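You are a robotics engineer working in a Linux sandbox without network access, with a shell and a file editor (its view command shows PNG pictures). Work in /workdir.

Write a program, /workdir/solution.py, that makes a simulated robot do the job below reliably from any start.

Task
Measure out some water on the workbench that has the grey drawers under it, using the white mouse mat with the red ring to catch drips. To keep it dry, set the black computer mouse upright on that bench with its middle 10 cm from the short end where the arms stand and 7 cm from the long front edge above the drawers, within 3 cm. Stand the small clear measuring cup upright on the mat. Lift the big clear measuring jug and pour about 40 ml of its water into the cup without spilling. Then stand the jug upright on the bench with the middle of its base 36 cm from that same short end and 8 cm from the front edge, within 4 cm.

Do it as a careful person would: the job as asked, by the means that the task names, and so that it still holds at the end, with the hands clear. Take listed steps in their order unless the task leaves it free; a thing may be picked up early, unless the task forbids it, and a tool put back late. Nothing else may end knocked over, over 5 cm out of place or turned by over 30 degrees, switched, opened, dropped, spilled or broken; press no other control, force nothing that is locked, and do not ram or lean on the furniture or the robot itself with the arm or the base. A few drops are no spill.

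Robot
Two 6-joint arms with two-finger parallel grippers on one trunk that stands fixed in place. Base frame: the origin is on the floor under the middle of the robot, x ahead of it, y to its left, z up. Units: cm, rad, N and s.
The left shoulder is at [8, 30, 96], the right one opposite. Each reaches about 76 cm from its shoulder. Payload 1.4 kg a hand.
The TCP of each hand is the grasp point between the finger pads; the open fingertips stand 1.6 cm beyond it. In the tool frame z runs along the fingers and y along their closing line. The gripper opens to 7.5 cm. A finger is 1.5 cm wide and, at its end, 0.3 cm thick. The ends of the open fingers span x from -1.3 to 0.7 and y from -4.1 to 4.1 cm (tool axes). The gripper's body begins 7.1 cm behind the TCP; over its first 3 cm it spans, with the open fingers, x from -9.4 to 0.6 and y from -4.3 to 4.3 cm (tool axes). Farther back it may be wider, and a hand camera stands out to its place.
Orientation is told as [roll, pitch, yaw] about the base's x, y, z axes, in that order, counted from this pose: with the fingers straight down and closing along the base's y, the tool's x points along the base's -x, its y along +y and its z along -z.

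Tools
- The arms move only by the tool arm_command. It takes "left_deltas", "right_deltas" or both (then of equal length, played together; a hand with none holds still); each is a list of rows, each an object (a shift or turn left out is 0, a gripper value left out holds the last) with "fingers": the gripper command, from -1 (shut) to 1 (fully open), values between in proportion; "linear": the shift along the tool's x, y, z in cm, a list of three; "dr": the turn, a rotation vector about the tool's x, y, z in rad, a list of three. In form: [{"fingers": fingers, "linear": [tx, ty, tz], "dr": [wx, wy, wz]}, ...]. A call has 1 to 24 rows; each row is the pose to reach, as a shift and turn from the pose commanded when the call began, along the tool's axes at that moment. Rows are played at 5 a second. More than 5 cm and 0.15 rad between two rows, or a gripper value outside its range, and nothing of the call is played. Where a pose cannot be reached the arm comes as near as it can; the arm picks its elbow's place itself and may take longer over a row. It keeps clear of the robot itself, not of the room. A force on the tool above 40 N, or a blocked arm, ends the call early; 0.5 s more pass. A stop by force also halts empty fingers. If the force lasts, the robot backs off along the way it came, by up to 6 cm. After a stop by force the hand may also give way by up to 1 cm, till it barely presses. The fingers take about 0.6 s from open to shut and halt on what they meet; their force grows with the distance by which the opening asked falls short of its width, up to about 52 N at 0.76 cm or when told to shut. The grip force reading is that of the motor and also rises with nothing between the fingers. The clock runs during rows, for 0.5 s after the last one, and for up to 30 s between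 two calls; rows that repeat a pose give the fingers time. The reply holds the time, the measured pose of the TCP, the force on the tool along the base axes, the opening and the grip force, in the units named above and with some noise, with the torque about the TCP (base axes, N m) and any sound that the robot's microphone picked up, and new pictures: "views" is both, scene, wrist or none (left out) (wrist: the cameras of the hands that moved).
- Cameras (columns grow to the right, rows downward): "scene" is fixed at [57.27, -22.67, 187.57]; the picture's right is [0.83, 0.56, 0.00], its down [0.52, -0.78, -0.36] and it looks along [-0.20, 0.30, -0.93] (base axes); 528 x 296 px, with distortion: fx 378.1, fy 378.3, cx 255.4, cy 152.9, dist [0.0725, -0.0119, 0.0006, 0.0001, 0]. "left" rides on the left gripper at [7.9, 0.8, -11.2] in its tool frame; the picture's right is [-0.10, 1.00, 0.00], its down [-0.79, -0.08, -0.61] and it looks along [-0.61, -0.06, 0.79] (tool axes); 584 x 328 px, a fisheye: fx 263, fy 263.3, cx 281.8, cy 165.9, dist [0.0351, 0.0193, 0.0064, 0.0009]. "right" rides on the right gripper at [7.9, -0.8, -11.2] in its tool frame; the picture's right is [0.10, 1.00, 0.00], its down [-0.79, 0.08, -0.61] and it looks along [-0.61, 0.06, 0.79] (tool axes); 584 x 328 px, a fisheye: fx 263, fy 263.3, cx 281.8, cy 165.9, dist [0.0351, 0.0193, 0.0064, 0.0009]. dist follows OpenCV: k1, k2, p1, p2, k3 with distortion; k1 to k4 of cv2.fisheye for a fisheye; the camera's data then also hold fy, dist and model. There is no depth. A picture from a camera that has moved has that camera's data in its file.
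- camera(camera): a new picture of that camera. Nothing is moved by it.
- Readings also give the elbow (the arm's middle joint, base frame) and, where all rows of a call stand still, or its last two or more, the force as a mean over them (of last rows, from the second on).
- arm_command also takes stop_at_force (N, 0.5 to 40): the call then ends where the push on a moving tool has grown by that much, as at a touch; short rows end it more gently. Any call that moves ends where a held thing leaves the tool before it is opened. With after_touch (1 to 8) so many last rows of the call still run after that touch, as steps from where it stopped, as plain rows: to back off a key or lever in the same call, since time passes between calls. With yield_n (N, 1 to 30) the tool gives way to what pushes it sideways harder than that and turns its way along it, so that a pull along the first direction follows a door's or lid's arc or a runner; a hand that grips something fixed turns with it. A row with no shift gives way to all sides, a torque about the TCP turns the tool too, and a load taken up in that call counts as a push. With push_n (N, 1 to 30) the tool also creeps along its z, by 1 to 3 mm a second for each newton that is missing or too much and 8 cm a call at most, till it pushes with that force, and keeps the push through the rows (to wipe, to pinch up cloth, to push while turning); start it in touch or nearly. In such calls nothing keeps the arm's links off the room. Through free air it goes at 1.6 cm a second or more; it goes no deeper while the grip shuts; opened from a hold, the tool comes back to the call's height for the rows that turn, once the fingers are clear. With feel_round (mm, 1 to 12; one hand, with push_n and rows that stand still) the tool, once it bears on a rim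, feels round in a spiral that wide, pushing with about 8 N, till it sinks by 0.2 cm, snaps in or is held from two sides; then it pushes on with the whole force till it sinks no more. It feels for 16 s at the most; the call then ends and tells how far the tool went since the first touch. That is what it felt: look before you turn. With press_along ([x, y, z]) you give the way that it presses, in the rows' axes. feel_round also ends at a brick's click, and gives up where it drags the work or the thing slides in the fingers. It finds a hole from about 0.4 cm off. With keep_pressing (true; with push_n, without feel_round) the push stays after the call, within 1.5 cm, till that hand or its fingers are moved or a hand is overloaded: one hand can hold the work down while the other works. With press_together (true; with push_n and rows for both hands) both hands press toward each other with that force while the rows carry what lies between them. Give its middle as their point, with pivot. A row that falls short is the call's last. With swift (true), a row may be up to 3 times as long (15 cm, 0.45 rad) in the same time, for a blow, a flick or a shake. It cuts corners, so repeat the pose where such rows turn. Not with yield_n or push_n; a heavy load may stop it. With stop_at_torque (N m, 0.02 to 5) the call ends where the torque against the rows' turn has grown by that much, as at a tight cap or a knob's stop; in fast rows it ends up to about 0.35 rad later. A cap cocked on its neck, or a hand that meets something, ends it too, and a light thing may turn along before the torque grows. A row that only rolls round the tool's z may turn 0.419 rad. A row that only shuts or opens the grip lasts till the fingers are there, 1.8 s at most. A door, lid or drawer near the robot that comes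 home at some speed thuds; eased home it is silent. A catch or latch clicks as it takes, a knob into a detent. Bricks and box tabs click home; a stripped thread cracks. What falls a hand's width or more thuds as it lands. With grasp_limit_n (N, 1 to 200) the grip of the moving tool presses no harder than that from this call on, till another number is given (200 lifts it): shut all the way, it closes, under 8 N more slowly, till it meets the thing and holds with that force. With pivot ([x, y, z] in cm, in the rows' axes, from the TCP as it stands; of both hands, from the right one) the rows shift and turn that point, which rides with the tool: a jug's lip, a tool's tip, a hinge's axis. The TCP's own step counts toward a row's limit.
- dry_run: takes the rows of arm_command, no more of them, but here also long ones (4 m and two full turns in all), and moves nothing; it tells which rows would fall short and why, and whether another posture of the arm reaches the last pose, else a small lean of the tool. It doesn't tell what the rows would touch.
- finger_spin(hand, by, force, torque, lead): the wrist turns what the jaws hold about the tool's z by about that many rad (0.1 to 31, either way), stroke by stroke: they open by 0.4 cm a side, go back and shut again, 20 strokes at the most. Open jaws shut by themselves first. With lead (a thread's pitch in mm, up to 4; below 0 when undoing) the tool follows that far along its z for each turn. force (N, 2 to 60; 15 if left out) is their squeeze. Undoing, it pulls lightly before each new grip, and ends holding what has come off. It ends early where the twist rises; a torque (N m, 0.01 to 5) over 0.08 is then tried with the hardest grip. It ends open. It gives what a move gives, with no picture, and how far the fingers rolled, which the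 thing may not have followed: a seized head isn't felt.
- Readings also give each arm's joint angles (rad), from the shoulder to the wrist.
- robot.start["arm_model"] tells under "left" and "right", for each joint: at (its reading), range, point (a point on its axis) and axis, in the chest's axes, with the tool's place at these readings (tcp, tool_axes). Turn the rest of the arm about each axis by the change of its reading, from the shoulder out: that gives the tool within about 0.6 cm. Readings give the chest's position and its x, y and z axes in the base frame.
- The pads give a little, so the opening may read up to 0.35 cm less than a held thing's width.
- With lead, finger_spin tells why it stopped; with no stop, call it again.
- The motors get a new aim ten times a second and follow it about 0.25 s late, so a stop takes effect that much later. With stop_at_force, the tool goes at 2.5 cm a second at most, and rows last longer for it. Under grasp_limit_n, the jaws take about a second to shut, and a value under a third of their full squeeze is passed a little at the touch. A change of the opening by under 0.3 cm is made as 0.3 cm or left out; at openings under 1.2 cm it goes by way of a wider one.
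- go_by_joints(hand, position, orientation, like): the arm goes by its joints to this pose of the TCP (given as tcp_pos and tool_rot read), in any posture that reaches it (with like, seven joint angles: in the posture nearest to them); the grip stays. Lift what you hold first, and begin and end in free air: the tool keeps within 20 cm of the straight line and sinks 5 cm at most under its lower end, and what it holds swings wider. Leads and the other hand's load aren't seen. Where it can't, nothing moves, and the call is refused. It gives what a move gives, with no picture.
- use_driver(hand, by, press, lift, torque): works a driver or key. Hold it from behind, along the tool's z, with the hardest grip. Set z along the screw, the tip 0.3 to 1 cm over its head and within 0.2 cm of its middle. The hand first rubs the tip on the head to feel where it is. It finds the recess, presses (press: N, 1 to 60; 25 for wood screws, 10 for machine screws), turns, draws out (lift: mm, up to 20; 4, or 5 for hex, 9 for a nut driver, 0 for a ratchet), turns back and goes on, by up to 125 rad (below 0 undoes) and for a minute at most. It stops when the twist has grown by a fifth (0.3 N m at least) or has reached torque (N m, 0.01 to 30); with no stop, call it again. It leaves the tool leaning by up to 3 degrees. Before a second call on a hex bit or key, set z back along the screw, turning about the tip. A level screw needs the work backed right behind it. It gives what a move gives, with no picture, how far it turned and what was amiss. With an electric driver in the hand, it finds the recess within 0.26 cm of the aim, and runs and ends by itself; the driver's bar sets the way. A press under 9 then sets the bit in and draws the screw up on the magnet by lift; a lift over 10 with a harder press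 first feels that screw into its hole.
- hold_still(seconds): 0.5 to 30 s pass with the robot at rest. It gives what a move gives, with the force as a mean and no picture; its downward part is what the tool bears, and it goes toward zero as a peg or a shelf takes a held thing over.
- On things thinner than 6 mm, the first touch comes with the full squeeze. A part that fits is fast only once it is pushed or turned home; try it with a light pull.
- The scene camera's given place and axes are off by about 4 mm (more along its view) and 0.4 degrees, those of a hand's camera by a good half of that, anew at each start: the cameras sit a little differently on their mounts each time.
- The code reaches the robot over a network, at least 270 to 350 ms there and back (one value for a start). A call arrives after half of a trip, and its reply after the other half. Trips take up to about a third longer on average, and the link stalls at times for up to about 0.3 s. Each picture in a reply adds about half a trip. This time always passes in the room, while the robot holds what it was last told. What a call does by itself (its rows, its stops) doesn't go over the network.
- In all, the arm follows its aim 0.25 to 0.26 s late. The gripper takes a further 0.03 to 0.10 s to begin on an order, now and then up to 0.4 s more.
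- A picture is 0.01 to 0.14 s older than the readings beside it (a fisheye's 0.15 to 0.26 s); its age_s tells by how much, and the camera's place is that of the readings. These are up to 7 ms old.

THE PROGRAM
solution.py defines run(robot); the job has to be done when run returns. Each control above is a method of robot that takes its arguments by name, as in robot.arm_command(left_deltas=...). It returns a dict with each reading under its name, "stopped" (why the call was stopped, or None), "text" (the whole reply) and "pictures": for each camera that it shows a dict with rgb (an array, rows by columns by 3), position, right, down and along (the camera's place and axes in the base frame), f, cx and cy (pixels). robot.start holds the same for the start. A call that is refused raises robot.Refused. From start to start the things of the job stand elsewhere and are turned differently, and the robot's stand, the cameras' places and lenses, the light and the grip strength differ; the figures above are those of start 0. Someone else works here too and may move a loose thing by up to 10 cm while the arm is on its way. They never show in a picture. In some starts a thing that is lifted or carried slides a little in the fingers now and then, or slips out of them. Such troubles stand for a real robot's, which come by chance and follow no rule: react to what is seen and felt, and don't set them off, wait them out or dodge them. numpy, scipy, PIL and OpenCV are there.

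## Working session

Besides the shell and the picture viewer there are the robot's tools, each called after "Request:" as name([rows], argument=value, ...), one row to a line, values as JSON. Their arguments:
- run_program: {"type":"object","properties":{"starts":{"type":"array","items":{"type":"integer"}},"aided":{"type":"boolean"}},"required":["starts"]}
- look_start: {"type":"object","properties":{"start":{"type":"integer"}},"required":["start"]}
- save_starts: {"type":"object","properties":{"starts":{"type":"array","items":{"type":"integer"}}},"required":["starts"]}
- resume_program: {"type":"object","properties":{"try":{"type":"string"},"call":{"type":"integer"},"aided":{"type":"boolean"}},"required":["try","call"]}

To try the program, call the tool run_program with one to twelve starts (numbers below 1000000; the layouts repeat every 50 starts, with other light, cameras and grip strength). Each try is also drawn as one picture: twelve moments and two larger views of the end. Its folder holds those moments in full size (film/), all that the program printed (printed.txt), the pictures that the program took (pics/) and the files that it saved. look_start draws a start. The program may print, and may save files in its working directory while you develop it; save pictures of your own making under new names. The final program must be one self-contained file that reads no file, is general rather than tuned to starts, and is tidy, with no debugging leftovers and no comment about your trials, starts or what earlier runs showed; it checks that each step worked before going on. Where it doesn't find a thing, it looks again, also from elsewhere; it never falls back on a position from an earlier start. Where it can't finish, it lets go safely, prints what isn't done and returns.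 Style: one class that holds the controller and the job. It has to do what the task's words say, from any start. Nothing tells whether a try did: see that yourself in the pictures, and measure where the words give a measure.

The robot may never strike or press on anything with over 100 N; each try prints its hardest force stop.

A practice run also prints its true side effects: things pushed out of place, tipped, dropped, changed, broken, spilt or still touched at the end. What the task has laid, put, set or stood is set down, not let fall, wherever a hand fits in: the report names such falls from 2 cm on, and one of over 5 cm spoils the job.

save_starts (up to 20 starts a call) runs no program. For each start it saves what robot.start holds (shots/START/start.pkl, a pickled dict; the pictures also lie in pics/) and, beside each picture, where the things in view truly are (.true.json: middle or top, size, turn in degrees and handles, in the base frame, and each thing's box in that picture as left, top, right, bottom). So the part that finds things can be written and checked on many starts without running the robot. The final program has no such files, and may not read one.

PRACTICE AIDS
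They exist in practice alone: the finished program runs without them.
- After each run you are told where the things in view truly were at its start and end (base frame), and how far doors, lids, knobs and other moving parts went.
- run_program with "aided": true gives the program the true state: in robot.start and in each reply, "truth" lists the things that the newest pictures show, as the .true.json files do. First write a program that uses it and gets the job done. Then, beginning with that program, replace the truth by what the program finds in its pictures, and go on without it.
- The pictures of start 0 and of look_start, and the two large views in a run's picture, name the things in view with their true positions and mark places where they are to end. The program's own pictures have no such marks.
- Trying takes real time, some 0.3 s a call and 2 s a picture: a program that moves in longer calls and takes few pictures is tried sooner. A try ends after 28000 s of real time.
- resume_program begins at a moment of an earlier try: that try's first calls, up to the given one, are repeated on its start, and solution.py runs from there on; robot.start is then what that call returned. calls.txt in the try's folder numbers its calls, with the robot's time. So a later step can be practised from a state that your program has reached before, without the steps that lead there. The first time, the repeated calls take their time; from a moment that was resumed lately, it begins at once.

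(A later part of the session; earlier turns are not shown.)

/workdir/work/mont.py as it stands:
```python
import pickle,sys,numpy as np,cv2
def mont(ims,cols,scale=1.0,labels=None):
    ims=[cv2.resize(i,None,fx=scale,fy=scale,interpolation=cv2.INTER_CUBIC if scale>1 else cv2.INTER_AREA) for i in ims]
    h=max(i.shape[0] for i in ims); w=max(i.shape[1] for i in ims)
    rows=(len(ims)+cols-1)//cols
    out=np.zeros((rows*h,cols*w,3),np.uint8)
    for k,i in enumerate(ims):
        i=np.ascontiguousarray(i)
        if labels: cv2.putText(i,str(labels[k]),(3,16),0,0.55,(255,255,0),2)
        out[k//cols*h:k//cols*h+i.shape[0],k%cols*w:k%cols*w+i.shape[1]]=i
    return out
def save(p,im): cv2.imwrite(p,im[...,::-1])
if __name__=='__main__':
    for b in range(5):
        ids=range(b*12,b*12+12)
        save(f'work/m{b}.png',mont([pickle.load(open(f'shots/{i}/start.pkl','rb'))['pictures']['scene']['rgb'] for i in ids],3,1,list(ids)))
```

View /workdir/work/m0.png

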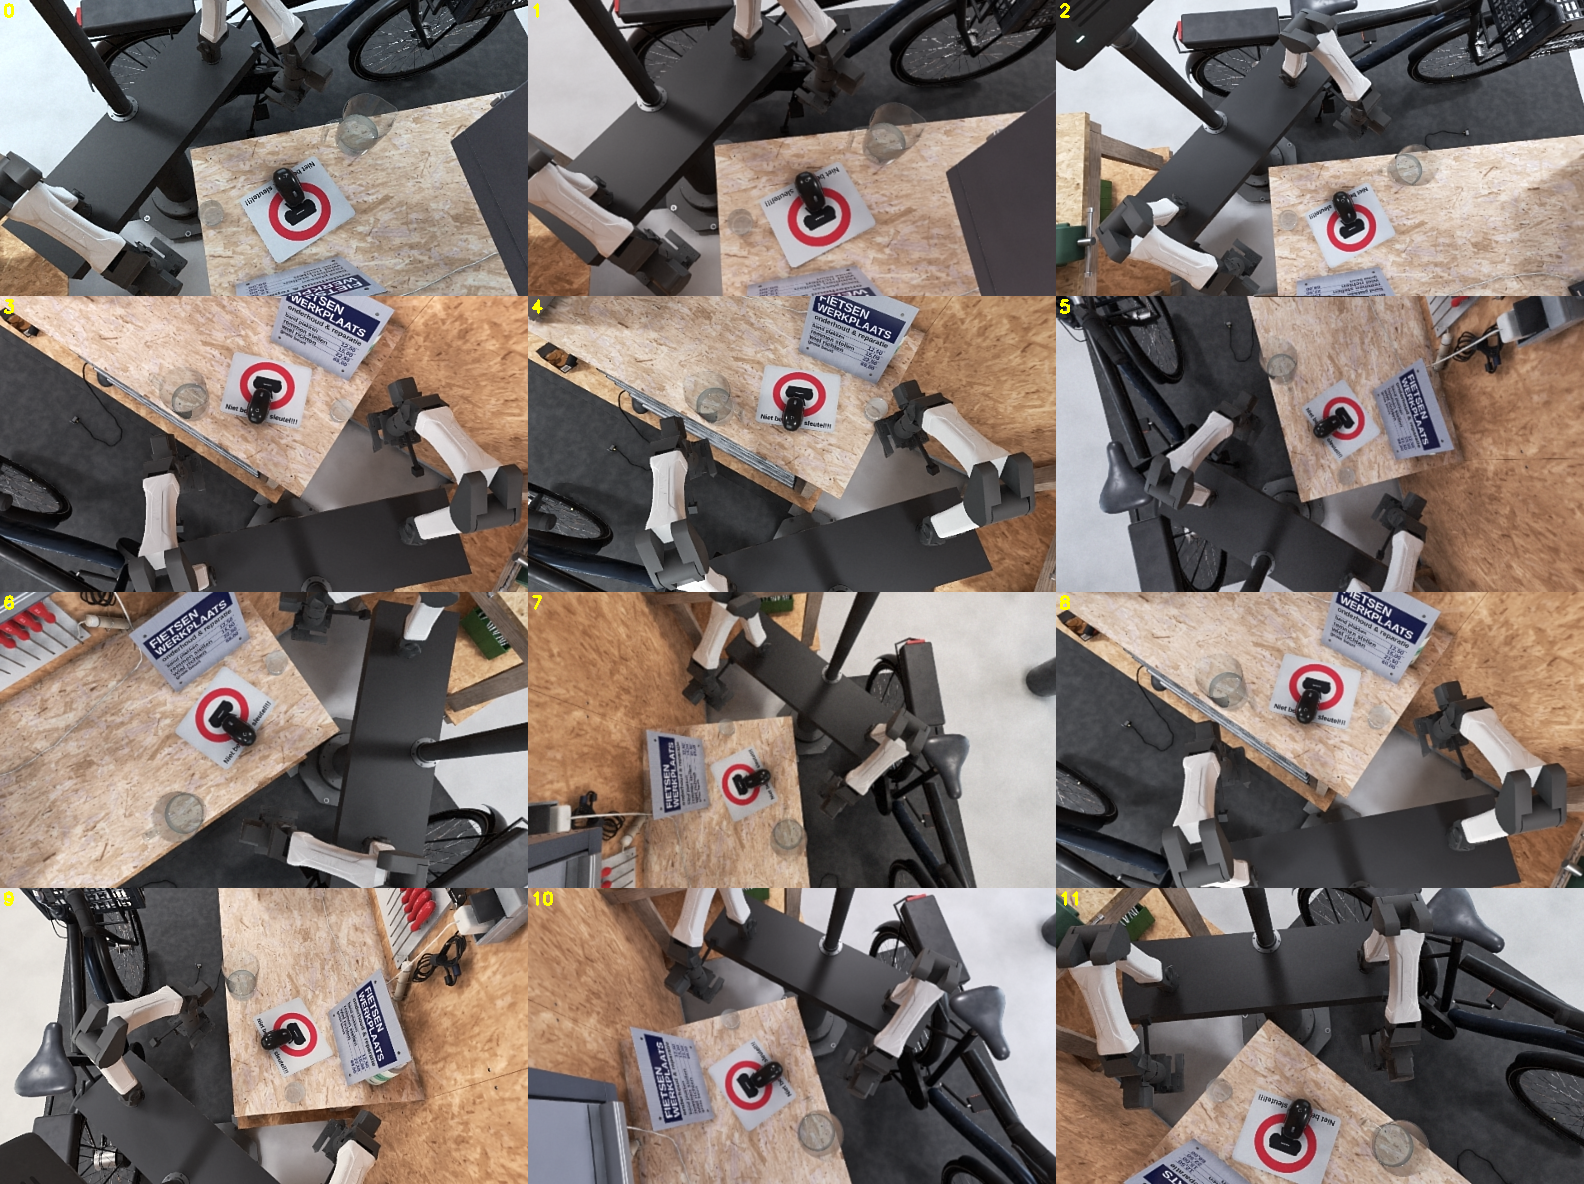

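```bash
cd /workdir; cat > work/cam.py <<'E'
import numpy as np,cv2,pickle,json
def load(i):
    s=pickle.load(open(f'/workdir/shots/{i}/start.pkl','rb'))
    t={x['name']:x for x in json.load(open(f'/workdir/shots/{i}/pics/000_scene.true.json'))['things']}
    return s,t
def project(p,P):
    P=np.asarray(P,float); d=P-np.asarray(p['position'])
    x=d@np.asarray(p['right']); y=d@np.asarray(p['down']); z=d@np.asarray(p['along'])
    k=p['dist']
    if p['model']=='fisheye':
        r=np.hypot(x,y)+1e-9; th=np.arctan2(r,z); t2=th*th
        td=th*(1+t2*(k[0]+t2*(k[1]+t2*(k[2]+t2*k[3]))))
        a,b=x/r*td,y/r*td
    else:
        x=x/z;y=y/z;r2=x*x+y*y
        g=1+r2*(k[0]+r2*(k[1]+r2*k[4]))
        a=x*g+2*k[2]*x*y+k[3]*(r2+2*x*x); b=y*g+k[2]*(r2+2*y*y)+2*k[3]*x*y
    return np.stack([p['f']*a+p['cx'],p['fy']*b+p['cy']],-1)
def top(p,x0,x1,y0,y1,z=92,res=0.1):
    # x up, y left
    xs=np.arange(x1,x0,-res); ys=np.arange(y1,y0,-res)
    X,Y=np.meshgrid(xs,ys,indexing='ij')
    uv=project(p,np.stack([X,Y,np.full_like(X,z)],-1)).astype(np.float32)
    return cv2.remap(p['rgb'],uv[...,0],uv[...,1],cv2.INTER_CUBIC)
E
cd work; python3 -c "
from cam import *; from mont import *
ids=[0,3,4,6,9,11]
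save('t.png',mont([top(load(i)[0]['pictures']['scene'],10,85,-45,45,res=0.125) for i in ids],3,1,ids))
ims=[]
for i in [0,1,3,4,5,6,8,11,12,13,14,17]:
    s,t=load(i); p=s['pictures']['scene']; b=t['measuring jug']['box']; c=np.array([(b[0]+b[2])//2,(b[1]+b[3])//2])
    ims.append(cv2.getRectSubPix(p['rgb'],(100,100),tuple(map(float,c))))
save('j.png',mont(ims,4,4))
"
```

```text
(no output)
```

View /workdir/work/t.png

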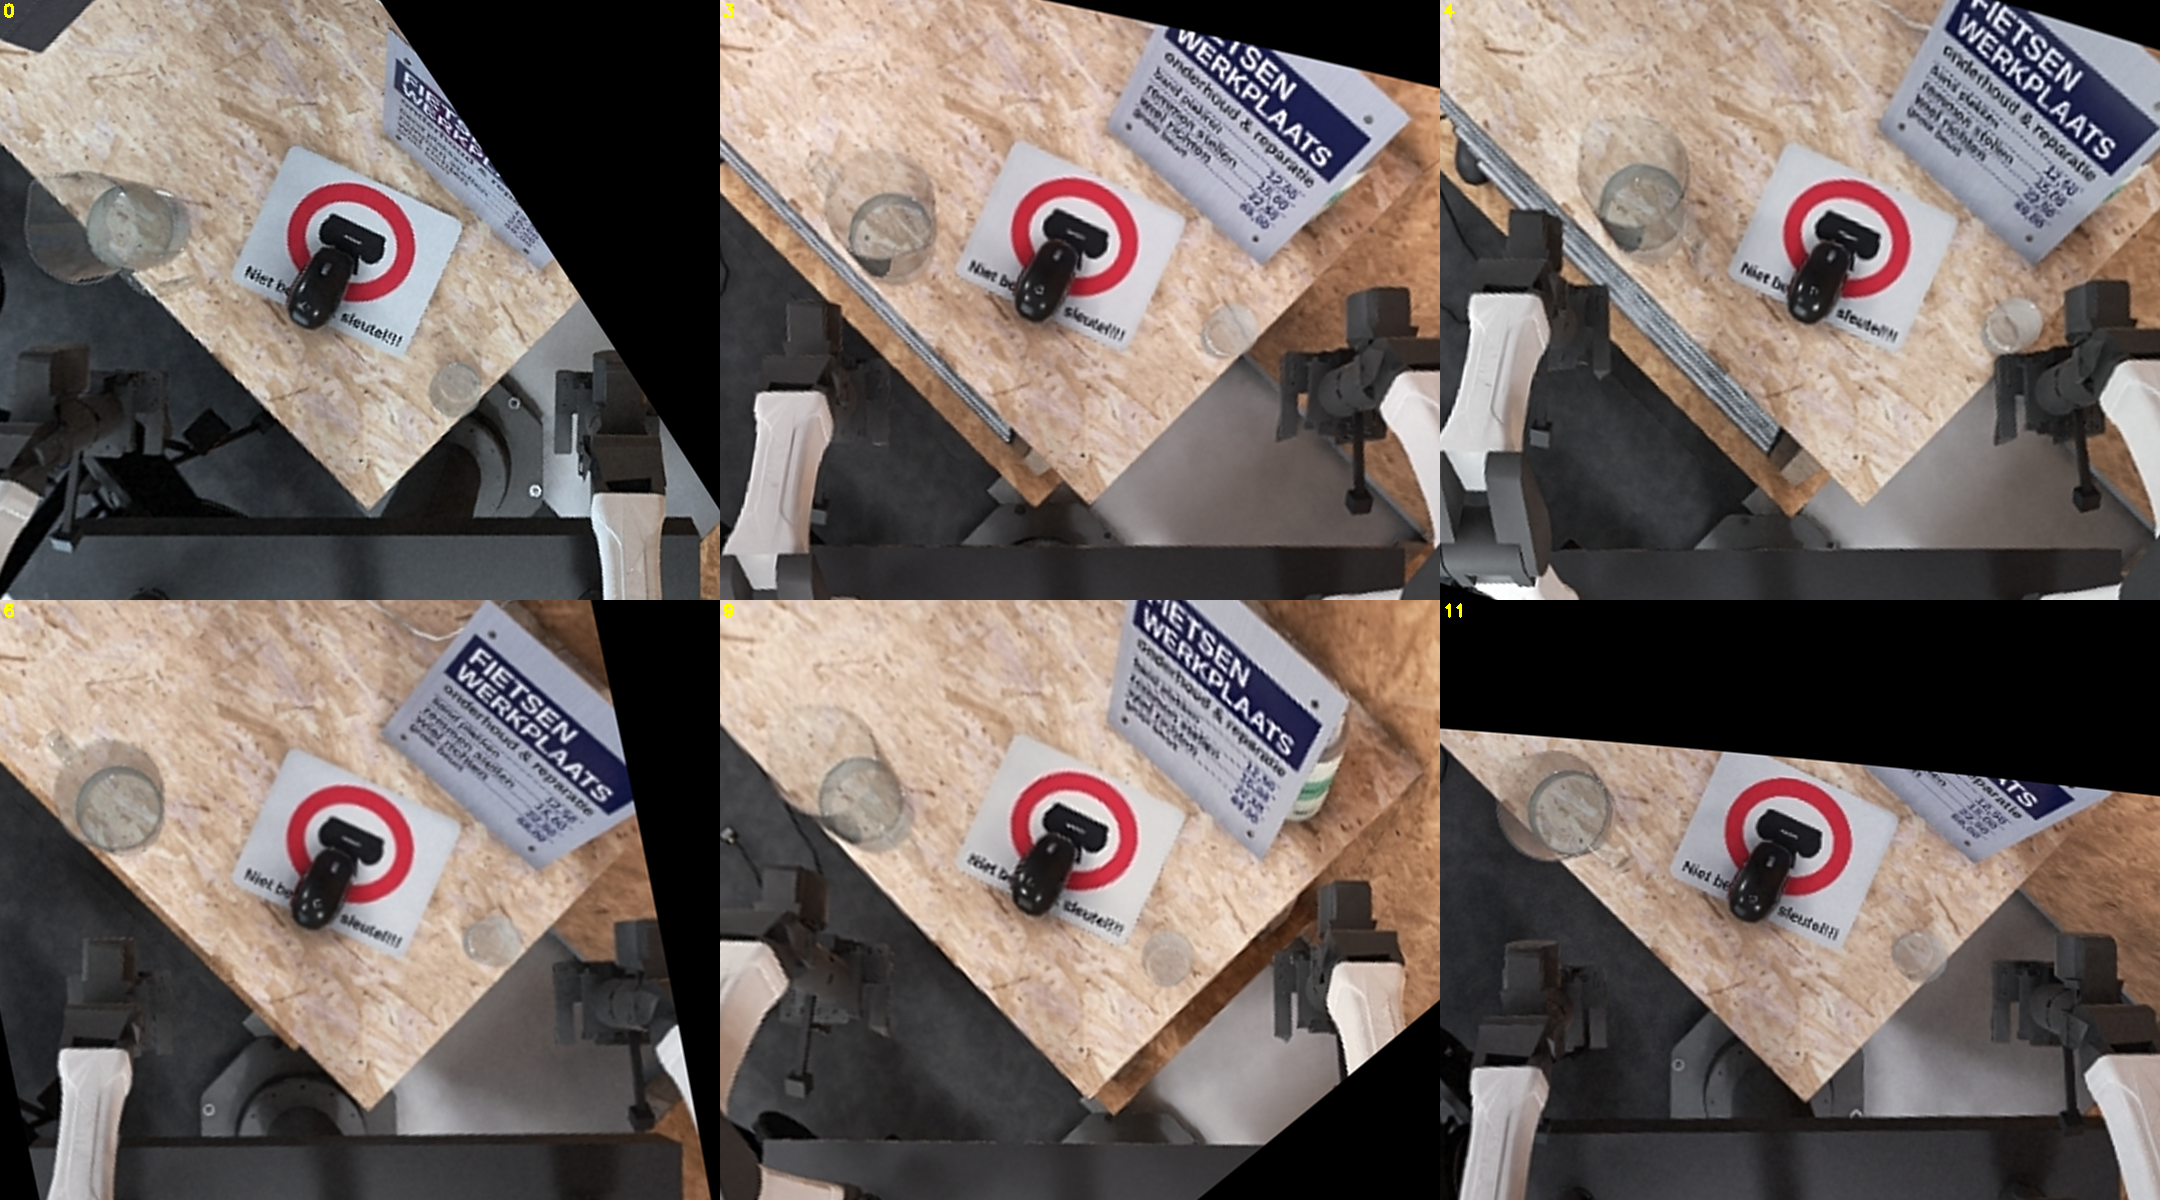

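View /workdir/work/j.png

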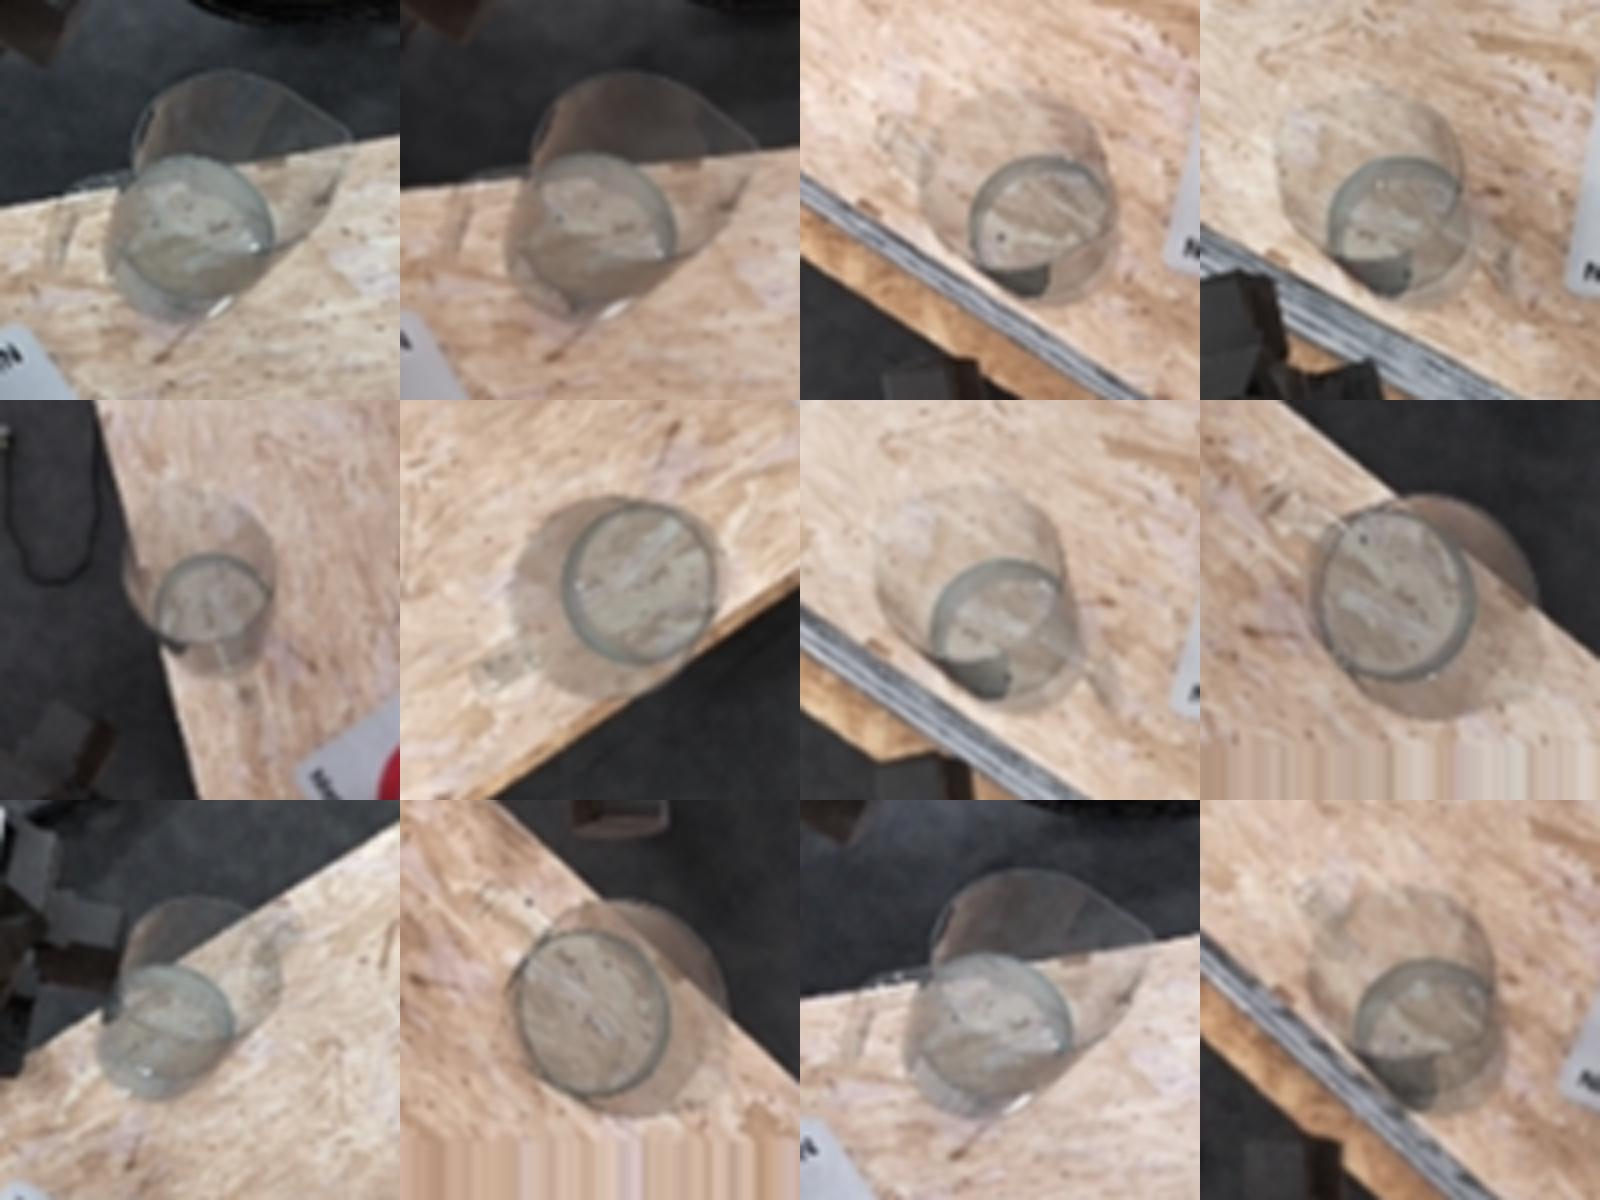

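```bash
cd /workdir; cat > work/kin.py <<'E'
import numpy as np
from scipy.spatial.transform import Rotation as Rot
R0=np.diag([-1.,1.,-1.])
def rv(v): return Rot.from_rotvec(v).as_matrix()
def logR(R): return Rot.from_matrix(R).as_rotvec()
def rpy2R(r): return Rot.from_euler('xyz',r).as_matrix()@R0
def R2rpy(R): return Rot.from_matrix(R@R0).as_euler('xyz')
def Rz(a): return rv([0,0,a])
def Ry(a): return rv([0,a,0])
def Rx(a): return rv([a,0,0])
D=np.pi/180
class Kin:
    def __init__(s,start,hand):
        m=start['arm_model'][hand]; ch=np.array(start['chest position'])
        s.idx=[0,1,3,4,5,6]
        s.at=np.array(m['at'])[s.idx]; s.rng=np.array(m['range'])[s.idx]
        s.pt=np.array(m['point'])[s.idx]+ch; s.ax=np.array(m['axis'])[s.idx]
        s.ax/=np.linalg.norm(s.ax,axis=1)[:,None]
        s.tcp=np.array(m['tcp'])+ch; s.R=Rot.from_matrix(np.array(m['tool_axes']).T).as_matrix()
    def fk(s,q,full=False):
        R=np.eye(3);t=np.zeros(3);P=[];A=[]
        for i in range(6):
            P.append(R@s.pt[i]+t);A.append(R@s.ax[i])
            r=rv(s.ax[i]*(q[i]-s.at[i]))
            t=t+R@(s.pt[i]-r@s.pt[i]);R=R@r
        p=R@s.tcp+t
        return (p,R@s.R,np.array(P),np.array(A)) if full else (p,R@s.R)
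    def ik(s,p,R,q0=None,n=60):
        q=s.at.copy() if q0 is None else np.array(q0,float)
        for _ in range(n):
            pp,RR,P,A=s.fk(q,True)
            e=np.r_[p-pp,20*logR(R@RR.T)]
            if np.linalg.norm(e)<1e-3: break
            J=np.vstack([np.cross(A,pp-P).T,20*A.T])
            dq=np.linalg.solve(J.T@J+1.0*np.eye(6),J.T@e)
            dq*=min(1,0.4/max(abs(dq).max(),1e-9))
            q=np.clip(q+dq,s.rng[:,0],s.rng[:,1])
        return q,np.linalg.norm(e)
E
cat > work/dev.py <<'E'
import numpy as np,pickle
from kin import *
CAMP={'left':np.array([7.9,0.8,-11.2]),'right':np.array([7.9,-0.8,-11.2])}
class Dev:
    def __init__(s,robot):
        s.r=robot; s.last=robot.start; s.log=[]
        s.cmd={h:s.meas(h) for h in('left','right')}
        s.f={'left':1.,'right':1.}
    def meas(s,h): return np.array(s.last[h+'_tcp_pos'],float),rpy2R(s.last[h+'_tool_rot'])
    def rec(s,tag,rep):
        s.log.append((tag,{h:(s.cmd[h][0].copy(),s.cmd[h][1].copy()) for h in s.cmd},rep))
    def dump(s): pickle.dump(s.log,open('log.pkl','wb'))
    def rows(s,h,poses,f=None,tag='',**kw):
        if f is not None: s.f[h]=f
        for k in range(0,len(poses),24):
            p0,R0_=s.cmd[h]; ch=poses[k:k+24]
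            rows=[{'fingers':s.f[h],'linear':list(map(float,R0_.T@(p-p0))),'dr':list(map(float,logR(R0_.T@R)))} for p,R in ch]
            k2=dict(kw)
            if k+24<len(poses): k2.pop('views',None)
            s.last=s.r.arm_command(**{h+'_deltas':rows},**k2)
            s.cmd[h]=ch[-1]
            if s.last['stopped']:
                print('STOP',s.last['stopped']); s.cmd[h]=s.meas(h); break
        s.rec(tag,s.last)
        p,R=s.meas(h)
        print(tag,h,'t',s.last['time'],'pos',p,'err',np.round(p-s.cmd[h][0],2),'rerr',np.round(logR(R@s.cmd[h][1].T)/D,1),'F',s.last[h+'_force'],'T',s.last[h+'_torque'],'gap',s.last[h+'_finger_gap'],s.last[h+'_grasp_force'])
        return s.last
    def move(s,h,p,R=None,f=None,v=3.0,w=0.1,hold=0,**kw):
        p0,Ra=s.cmd[h]; p=np.array(p,float); R=Ra if R is None else R
        r=logR(Ra.T@R); n=int(max(1,np.ceil(np.linalg.norm(p-p0)/v),np.ceil(np.linalg.norm(r)/w)))
        poses=[(p0+(p-p0)*k/n,Ra@rv(r*k/n)) for k in range(1,n+1)]+[(p,R)]*hold
        return s.rows(h,poses,f,**kw)
    def pic(s,c,tag=''):
        rep=s.r.camera(camera=c); s.rec(tag,rep); return rep
def tool(az,pitch,roll=0):
    """fingers lean from straight down by pitch toward azimuth az"""
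    return Rz(az)@Ry(-pitch)@R0@Rz(roll)
E
cat > solution.py <<'E'
import sys,os
sys.path.insert(0,'/workdir/work')
from dev import *
def run(robot):
    print(os.getcwd(), robot.start.keys(), dir(robot))
    print(robot.start.get('truth'))
    d=Dev(robot)
    d.move('left',[30,30,118],tool(0,0),tag='up',views='both',hold=2)
    print(d.last['text'])
    d.move('right',[30,-30,115],tool(0,0),tag='up',views='wrist',hold=2)
    d.move('left',[48,26,122],tool(0,0),tag='a',views='wrist',hold=2)
    d.move('left',[58,26,116],tool(0,0),tag='b',views='wrist',hold=2)
    d.move('left',[44,30,116],tool(-20*D,20*D),tag='c',views='wrist',hold=2)
    d.move('left',[46,36,108],tool(-40*D,30*D),tag='d',views='wrist',hold=2)
    d.move('left',[48,35,101],tool(-45*D,45*D),tag='e',views='wrist',hold=2)
    d.move('right',[38,-14,112],tool(30*D,0),tag='f',views='wrist',hold=2)
    d.move('right',[38,-13,103],tool(30*D,0),tag='g',views='wrist',hold=2)
    d.move('right',[35,-18,101],tool(60*D,35*D),tag='h',views='both',hold=2)
    print(d.last['text'])
    print(d.pic('left').keys())
    d.dump()
E
cd work; python3 -c "
from cam import *; from dev import *
s,t=load(0)
for h,L in (('left',[([30,30,118],tool(0,0)),([48,26,122],tool(0,0)),([58,26,116],tool(0,0)),([44,30,116],tool(-20*D,20*D)),([46,36,108],tool(-40*D,30*D)),([48,35,101],tool(-45*D,45*D))]),('right',[([30,-30,115],tool(0,0)),([38,-14,112],tool(30*D,0)),([35,-18,101],tool(60*D,35*D))])):
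    k=Kin(s,h)
    for p,R in L: q,e=k.ik(np.array(p,float),R); print(h,p,np.round(q,2),round(e,2))
"
```

```text
left [30, 30, 118] [-0.    0.42  0.03  1.54  1.57 -0.  ] 25.05
left [48, 26, 122] [0.08 0.5  0.46 1.38 1.57 0.09] 17.73
left [58, 26, 116] [0.07 0.7  0.46 1.36 1.57 0.07] 14.54
left [44, 30, 116] [-0.01  0.47  0.46  1.49  1.45 -0.34] 14.18
left [46, 36, 108] [-0.24  0.42  0.92  1.47  1.16 -0.87] 0.0
left [48, 35, 101] [-0.3   0.28  1.49  0.94  0.89 -0.93] 0.0
right [30, -30, 115] [0.   0.46 0.09 1.54 1.57 0.  ] 26.47
right [38, -14, 112] [ 0.47  0.54  0.5   1.47  1.57 -0.05] 19.72
right [35, -18, 101] [ 0.26 -0.13  1.88  0.94  1.15 -0.69] 0.0
```

```bash
cd /workdir/work; python3 -c "
from cam import *; from dev import *
s,t=load(0)
k=Kin(s,'left')
print('range of pitch (deg from straight down, forward +) in the arm plane')
rs=[15,20,25,30,35,40,45,50,55,60,65,70]
print('   ',' '.join('%9d'%r for r in rs))
for z in range(140,88,-4):
    row=[]
    for r in rs:
        ok=[]
        q=None
        for p in range(-40,121,5):
            q,e=k.ik(np.array([6+r,30,z],float),tool(0,p*D),None,40)
            if e<0.05: ok.append(p)
        row.append('%4d..%-3d'%(min(ok),max(ok)) if ok else '    -    ')
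    print(z,' '.join(row))
"
```

```text
range of pitch (deg from straight down, forward +) in the arm plane
           15        20        25        30        35        40        45        50        55        60        65        70
140   90..120   85..120   85..120   85..120   85..120   90..120   95..120  100..120  105..120  115..120     -         -    
136   80..120   75..120   75..120   75..120   75..120   80..120   85..120   90..120   95..120  105..120  120..120     -    
132   70..120   70..120   65..120   65..120   70..120   70..120   75..120   80..120   85..120   95..120  105..120     -    
128   65..120   60..120   60..120   55..120   60..120   60..120   65..120   75..120   80..120   85..120   95..120  115..120
124   55..115   50..120   50..120   50..120   50..120   55..120   60..120   65..120   70..120   80..120   90..120  105..120
120   50..105   45..120   40..120   40..120   40..120   45..120   50..120   55..120   65..120   75..120   80..120   95..120
116   40..95    35..110   35..120   30..120   35..120   35..120   40..120   50..120   60..120   65..120   75..120   90..120
112   30..85    25..95    25..115   25..120   25..120   30..115   35..115   45..115   50..120   60..120   70..120   80..120
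108   20..80    15..90    15..105   15..110   15..110   20..110   30..110   35..110   45..115   55..120   65..120   75..120
104   10..70     5..80     5..95     5..100   10..105   15..105   20..105   30..105   40..110   50..115   60..120   70..120
100  -10..65   -10..75    -5..85    -5..90     0..100   10..100   15..100   25..100   35..105   45..110   55..115   65..120
96  -25..60   -20..70   -15..80   -10..80    -5..90     0..90    10..95    20..95    30..100   40..105   50..110   65..120
92  -40..55   -35..65   -25..70   -20..75   -10..85    -5..85     5..90    15..90    25..95    35..100   45..110   60..120
```

```bash
cd /workdir; cat > solution.py <<'E'
import sys,os
sys.path.insert(0,'/workdir/work')
from dev import *
def run(robot):
    print(os.getcwd(), robot.start.keys(), dir(robot))
    print(robot.start.get('truth'))
    d=Dev(robot)
    d.move('left',[30,30,100],tool(0,0),tag='up',views='both',hold=2)
    print(d.last['text'])
    d.move('right',[30,-30,101],tool(0,5*D),tag='up',views='wrist',hold=2)
    d.move('left',[38,28,108],tool(0,25*D),tag='a',views='wrist',hold=2)
    d.move('left',[48,26,113],tool(0,42*D),tag='b',views='wrist',hold=2)
    d.move('left',[56,25,113],tool(0,55*D),tag='b',views='wrist',hold=2)
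    d.move('left',[44,36,113],tool(-30*D,45*D),tag='c',views='wrist',hold=2)
    d.move('left',[46,36,108],tool(-40*D,35*D),tag='d',views='wrist',hold=2)
    d.move('left',[47,35,101],tool(-45*D,45*D),tag='e',views='wrist',hold=2)
    d.move('left',[42,25,101],tool(-35*D,45*D),tag='e',views='wrist',hold=2)
    d.move('right',[35,-16,107],tool(30*D,20*D),tag='f',views='wrist',hold=2)
    d.move('right',[35,-14,102],tool(30*D,10*D),tag='g',views='wrist',hold=2)
    d.move('right',[35,-17,101],tool(60*D,35*D),tag='h',views='wrist',hold=2)
    d.move('right',[40,-6,104],tool(45*D,35*D),tag='h',views='both',hold=2)
    print(d.last['text'])
    print(d.pic('left').keys())
    d.dump()
E
```

```text
(no output)
```

Request:
run_program(starts=[0], aided=true)

```text
start 0: the program ran to its end; ended at 30 s after 14 calls; force stops 0; side effects: none; picture: runs/005_start0/film.png
truly, at the start (base frame, cm): computer mouse middle [49.6, 4.9, 94.2], turned -117.0 degrees; workbench right end top [36.1, 4.9, 92.0], turned -135.0 degrees; measuring cup middle [37.8, -12.1, 94.5], turned -133.0 degrees; mouse pad middle [54.2, 1.8, 92.1], turned -115.0 degrees; measuring jug middle [56.2, 25.1, 99.2], turned -135.0 degrees; workbench middle [113.1, 50.6, 46.0], turned -135.0 degrees; workshop sign middle [63.8, -15.3, 104.4], turned -132.0 degrees
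truly, at the end (base frame, cm): computer mouse middle [49.6, 4.9, 94.2], turned -117.0 degrees; workbench right end top [36.1, 4.9, 92.0], turned -135.0 degrees; measuring cup middle [37.8, -12.1, 94.5], turned -133.0 degrees; mouse pad middle [54.2, 1.8, 92.1], turned -115.0 degrees; measuring jug middle [56.2, 25.1, 99.2], turned -135.0 degrees; workbench middle [113.1, 50.6, 46.0], turned -135.0 degrees; workshop sign middle [63.8, -15.3, 104.4], turned -132.0 degrees; degreaser can middle [60.1, -26.5, 101.4], turned -75.0 degrees; frame polish can middle [71.9, -13.2, 101.4], turned -75.0 degrees; top chest drawer middle [75.7, 22.4, 73.7], slid to 0.0 (shut 0.0, open 38.0)
truly, parts that move: top chest drawer slides from 0 (shut) to 380 (open) mm: 0 at the start, 0 to 0 on the way, 0 at the end; vice handle turns from 0 (shut) to 6300 (open) degrees: 3960 at the start, 3960 to 3960 on the way, 3960 at the end
err [ 0.1  0.6 -0.2] F [0.1, -0.1, -1.8] T [-0.02, 0.0, 0.0] gap 7.5 0.0
a left t 6.7 pos [ 37.72  28.22 107.68] err [-0.28  0.22 -0.32] rerr [0.  1.4 0. ] F [-0.7, 0.3, -1.5] T [0.0, 0.03, -0.01] gap 7.5 0.0
b left t 8.9 pos [ 47.65  25.88 113.  ] err [-0.35 -0.12  0.  ] rerr [-0.1  0.2  0. ] F [-4.0, 1.9, -3.7] T [0.01, 0.02, -0.02] gap 7.5 0.0
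b left t 10.8 pos [ 55.8   25.   113.62] err [-0.2   0.    0.62] rerr [-0.5 -0.5  0.3] F [0.7, -0.5, 2.0] T [0.0, 0.06, -0.01] gap 7.5 0.1
c left t 13.4 pos [ 44.08  36.17 112.88] err [ 0.08  0.17 -0.12] rerr [ 0.2 -0.   0.5] F [-0.1, -0.7, -1.2] T [-0.01, -0.01, 0.07] gap 7.5 0.1
d left t 15.3 pos [ 45.93  36.19 108.11] err [-0.07  0.19  0.11] rerr [-0.3 -0.4  0.4] F [-5.2, -1.3, -3.9] T [-0.04, -0.05, 0.03] gap 7.5 0.1
e left t 17.3 pos [ 46.97  35.08 100.33] err [-0.03  0.08 -0.67] rerr [0.2 0.8 0.3] F [3.3, 0.4, 2.1] T [0.03, 0.05, 0.06] gap 7.5 0.1
e left t 19.5 pos [ 42.17  25.28 100.98] err [ 0.17  0.28 -0.02] rerr [-0.1  0.3 -0.2] F [2.9, 1.2, 1.5] T [-0.01, 0.05, -0.08] gap 7.5 0.0
f right t 22.1 pos [ 34.81 -16.46 106.85] err [-0.19 -0.46 -0.15] rerr [-0.2  0.3 -0.3] F [-2.7, -2.4, -2.7] T [0.0, 0.04, -0.04] gap 7.5 0.1
g right t 23.8 pos [ 35.08 -14.21 102.39] err [ 0.08 -0.21  0.39] rerr [ 0.5 -0.7  0.2] F [-0.9, -1.2, -0.2] T [0.03, 0.01, 0.05] gap 7.5 0.1
h right t 26.6 pos [ 35.11 -16.95 100.98] err [ 0.11  0.05 -0.02] rerr [-0.2  0.5 -0.1] F [3.9, 1.1, 1.7] T [0.02, 0.04, -0.03] gap 7.5 0.0
h right t 28.9 pos [ 39.89  -6.19 104.14] err [-0.11 -0.19  0.14] rerr [ 0.3 -0.1  0.3] F [-2.9, -3.2, -3.3] T [0.0, -0.02, 0.08] gap 7.5 0.2
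time: 28.9
left_tcp_pos: [42.15, 25.25, 100.96]
left_tool_rot: [-0.007, -0.782, -0.609]
left_force: [2.5, 1.2, 2.1]
left_mean force: [2.1, 0.83, 1.08]
left_torque: [0.01, 0.07, -0.05]
left_finger_gap: 7.5
left_grasp_force: 0.0
left_joint angles: [-0.009, -0.103, 0.0, 1.939, 0.628, 1.145, -0.468]
left_elbow: [5.3, 29.98, 122.3]
right_tcp_pos: [39.89, -6.19, 104.14]
right_tool_rot: [0.002, -0.616, 0.789]
right_force: [-2.9, -3.2, -3.3]
right_mean force: [-4.33, -3.73, -3.99]
right_torque: [0.0, -0.02, 0.08]
right_finger_gap: 7.5
right_grasp_force: 0.2
right_joint angles: [0.581, 0.169, 0.0, 1.47, 0.897, 1.45, -0.169]
right_elbow: [11.42, -26.5, 121.99]
right joints allow a turn about the tool's z of: [2.269, -1.92]
chest position: [0.01, -0.01, 96.01]
chest axes: [[1.0, 0.0, 0.0], [0.0, 1.0, 0.0], [0.0, 0.0, 1.0]]
dict_keys(['stopped', 'text', 'taken', 'truth', 'pictures'])
```

```bash
cd /workdir; ls -R runs/005_start0 | head -80; head -c 3000 runs/005_start0/printed.txt; cat runs/005_start0/calls.txt | cut -c1-300; cd work; python3 -c "
import pickle
from mont import *
L=pickle.load(open('../runs/005_start0/log.pkl','rb'))
ims=[];lab=[]
for k,(tag,c,r) in enumerate(L):
    for n,p in r.get('pictures',{}).items():
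        if n!='scene' and (k>0 or n=='left'): ims.append(p['rgb'][::-1,::-1]);lab.append(f'{k}{tag}{n}')
save('a.png',mont(ims[:15],3,1,lab))
"
```

```text
runs/005_start0:
calls.txt
film
film.png
log.pkl
pics
printed.txt
solution.py

runs/005_start0/film:
00_0s.png
01_2s.png
02_2s.png
03_9s.png
04_9s.png
05_15s.png
06_15s.png
07_22s.png
08_22s.png
09_29s.png
10_29s.png
11_30s.png

runs/005_start0/pics:
000_left.json
000_left.png
000_right.json
000_right.png
000_scene.json
000_scene.png
001_left.json
001_left.png
001_scene.json
001_scene.png
002_right.json
002_right.png
003_left.json
003_left.png
004_left.json
004_left.png
006_left.json
006_left.png
007_left.json
007_left.png
008_left.json
008_left.png
010_left.json
010_left.png
011_left.json
011_left.png
012_right.json
012_right.png
014_right.json
014_right.png
015_right.json
015_right.png
016_right.json
016_right.png
016_scene.json
016_scene.png
017_left.json
017_left.png
/workdir/runs/005_start0 dict_keys(['stopped', 'text', 'time', 'left_tcp_pos', 'left_tool_rot', 'left_force', 'left_torque', 'left_finger_gap', 'left_grasp_force', 'left_joint angles', 'left_elbow', 'right_tcp_pos', 'right_tool_rot', 'right_force', 'right_torque', 'right_finger_gap', 'right_grasp_force', 'right_joint angles', 'right_elbow', 'chest position', 'chest axes', 'truth', 'pictures', 'arm_model']) ['Refused', '__class__', '__delattr__', '__dict__', '__dir__', '__doc__', '__eq__', '__firstlineno__', '__format__', '__ge__', '__getattr__', '__getattribute__', '__getstate__', '__gt__', '__hash__', '__init__', '__init_subclass__', '__le__', '__lt__', '__module__', '__ne__', '__new__', '__reduce__', '__reduce_ex__', '__repr__', '__setattr__', '__sizeof__', '__static_attributes__', '__str__', '__subclasshook__', '__weakref__', '_answer', '_n', 'start']
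[{'name': 'computer mouse', 'centre': [49.6, 4.9, 94.2], 'size': [5.8, 10.5, 3.8], 'yaw': -117.0, 'tilt': 0, 'foot_top_z': [92.3, 96.0]}, {'name': 'workbench right end', 'top': [36.1, 4.9, 92.0], 'size': [24.0, 10.0], 'yaw': -135.0}, {'name': 'measuring cup', 'centre': [37.8, -12.1, 94.5], 'size': [6.2, 6.0, 5.0], 'yaw': -133.0, 'tilt': 0, 'foot_top_z': [92.0, 97.0]}, {'name': 'mouse pad', 'centre': [54.2, 1.8, 92.1], 'size': [23.7, 18.7, 0.3], 'yaw': -115.0, 'tilt': 0, 'foot_top_z': [92.0, 92.3]}, {'name': 'measuring jug', 'centre': [56.2, 25.1, 99.2], 'size': [17.3, 12.0, 14.5], 'yaw': -135.0, 'tilt': 0, 'foot_top_z': [92.0, 106.5], 'handles': [[50.6, 19.4, 100.0]]}, {'name': 'workbench', 'centre': [113.1, 50.6, 46.0], 'size': [201.4, 61.4, 92.0], 'yaw': -135.0, 'tilt': 0, 'foot_top_z': [0.0, 92.0]}, {'name': 'workshop sign', 'centre': [63.8, -15.3, 104.4], 'size': [26.2, 0.3, 26.2], 'yaw': -132.0, 'tilt': 19, 'foot_top_z': [92.0, 116.8]}]
up left t 1.9 pos [29.82 29.98 99.6 ] err [-0.18 -0.02 -0.4 ] rerr [ 0.2  0.9 -0.2] F [-0.6, -1.5, -1.2] T [0.03, -0.01, 0.01] gap 7.5 0.0
time: 1.9
left_tcp_pos: [29.82, 29.98, 99.6]
left_tool_rot: [0.003, 0.016, -0.004]
left_force: [-0.6, -1.5, -1.2]
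left_mean force: [-1.12, -0.43, -2.09]
left_torque: [0.03, -0.01, 0.01]
left_finger_gap: 7.5
left_grasp_force: 0.0
left_joint angles: [0.003, 0.052, 0.0, 1.71, 1.395, 1.574, 0.0]
left_elbow: [9.4, 30.0, 122.4]
right_tcp_pos: [30.53, -30.03, 88.43]
right_tool_rot: [0.007, 0.0, -0.002]
right_force: [-0.5, 0.4, 0.3]
right_mean force: [-0.1, -0.04, 0.12]
right_torque: [-0.02, 0.0, 0.0]
right_finger_gap: 7.5
right_grasp_force: 0.1
right_joint angles: [-0.005, 0.138, 0.0, 2.066, 0.937, 1.564, -0.003]
right_elbow: [11.6, -30.03, 122.22]
left joints allow a turn about the tool's z of: [2.094, -2.094]
chest position: [0.01, -0.01, 96.01]
chest axes: [[1.0, 0.0, 0.0], [0.0, 1.0, 0.0], [0.0, 0.0, 1.0]]
up right t 4.4 pos [ 30.01 -30.07 100.55] err [ 0.01 -0.07 -0.45] rerr [ 0.1  0.6 -0.2] F [0.1, -0.1, -1.8] T [-0.02, 0.0, 0.0] gap 7.5 0.0
a left t 6.7 pos [ 37.72  28.22 107.68] err [-0.28  0.22 -0.32] rerr [0.  1.4 0. ] 1 1.9 s arm_command
2 4.4 s arm_command
3 6.7 s arm_command
4 8.9 s arm_command
5 10.8 s arm_command
6 13.4 s arm_command
7 15.3 s arm_command
8 17.3 s arm_command
9 19.5 s arm_command
10 22.1 s arm_command
11 23.8 s arm_command
12 26.6 s arm_command
13 28.9 s arm_command
14 29.5 s camera
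```

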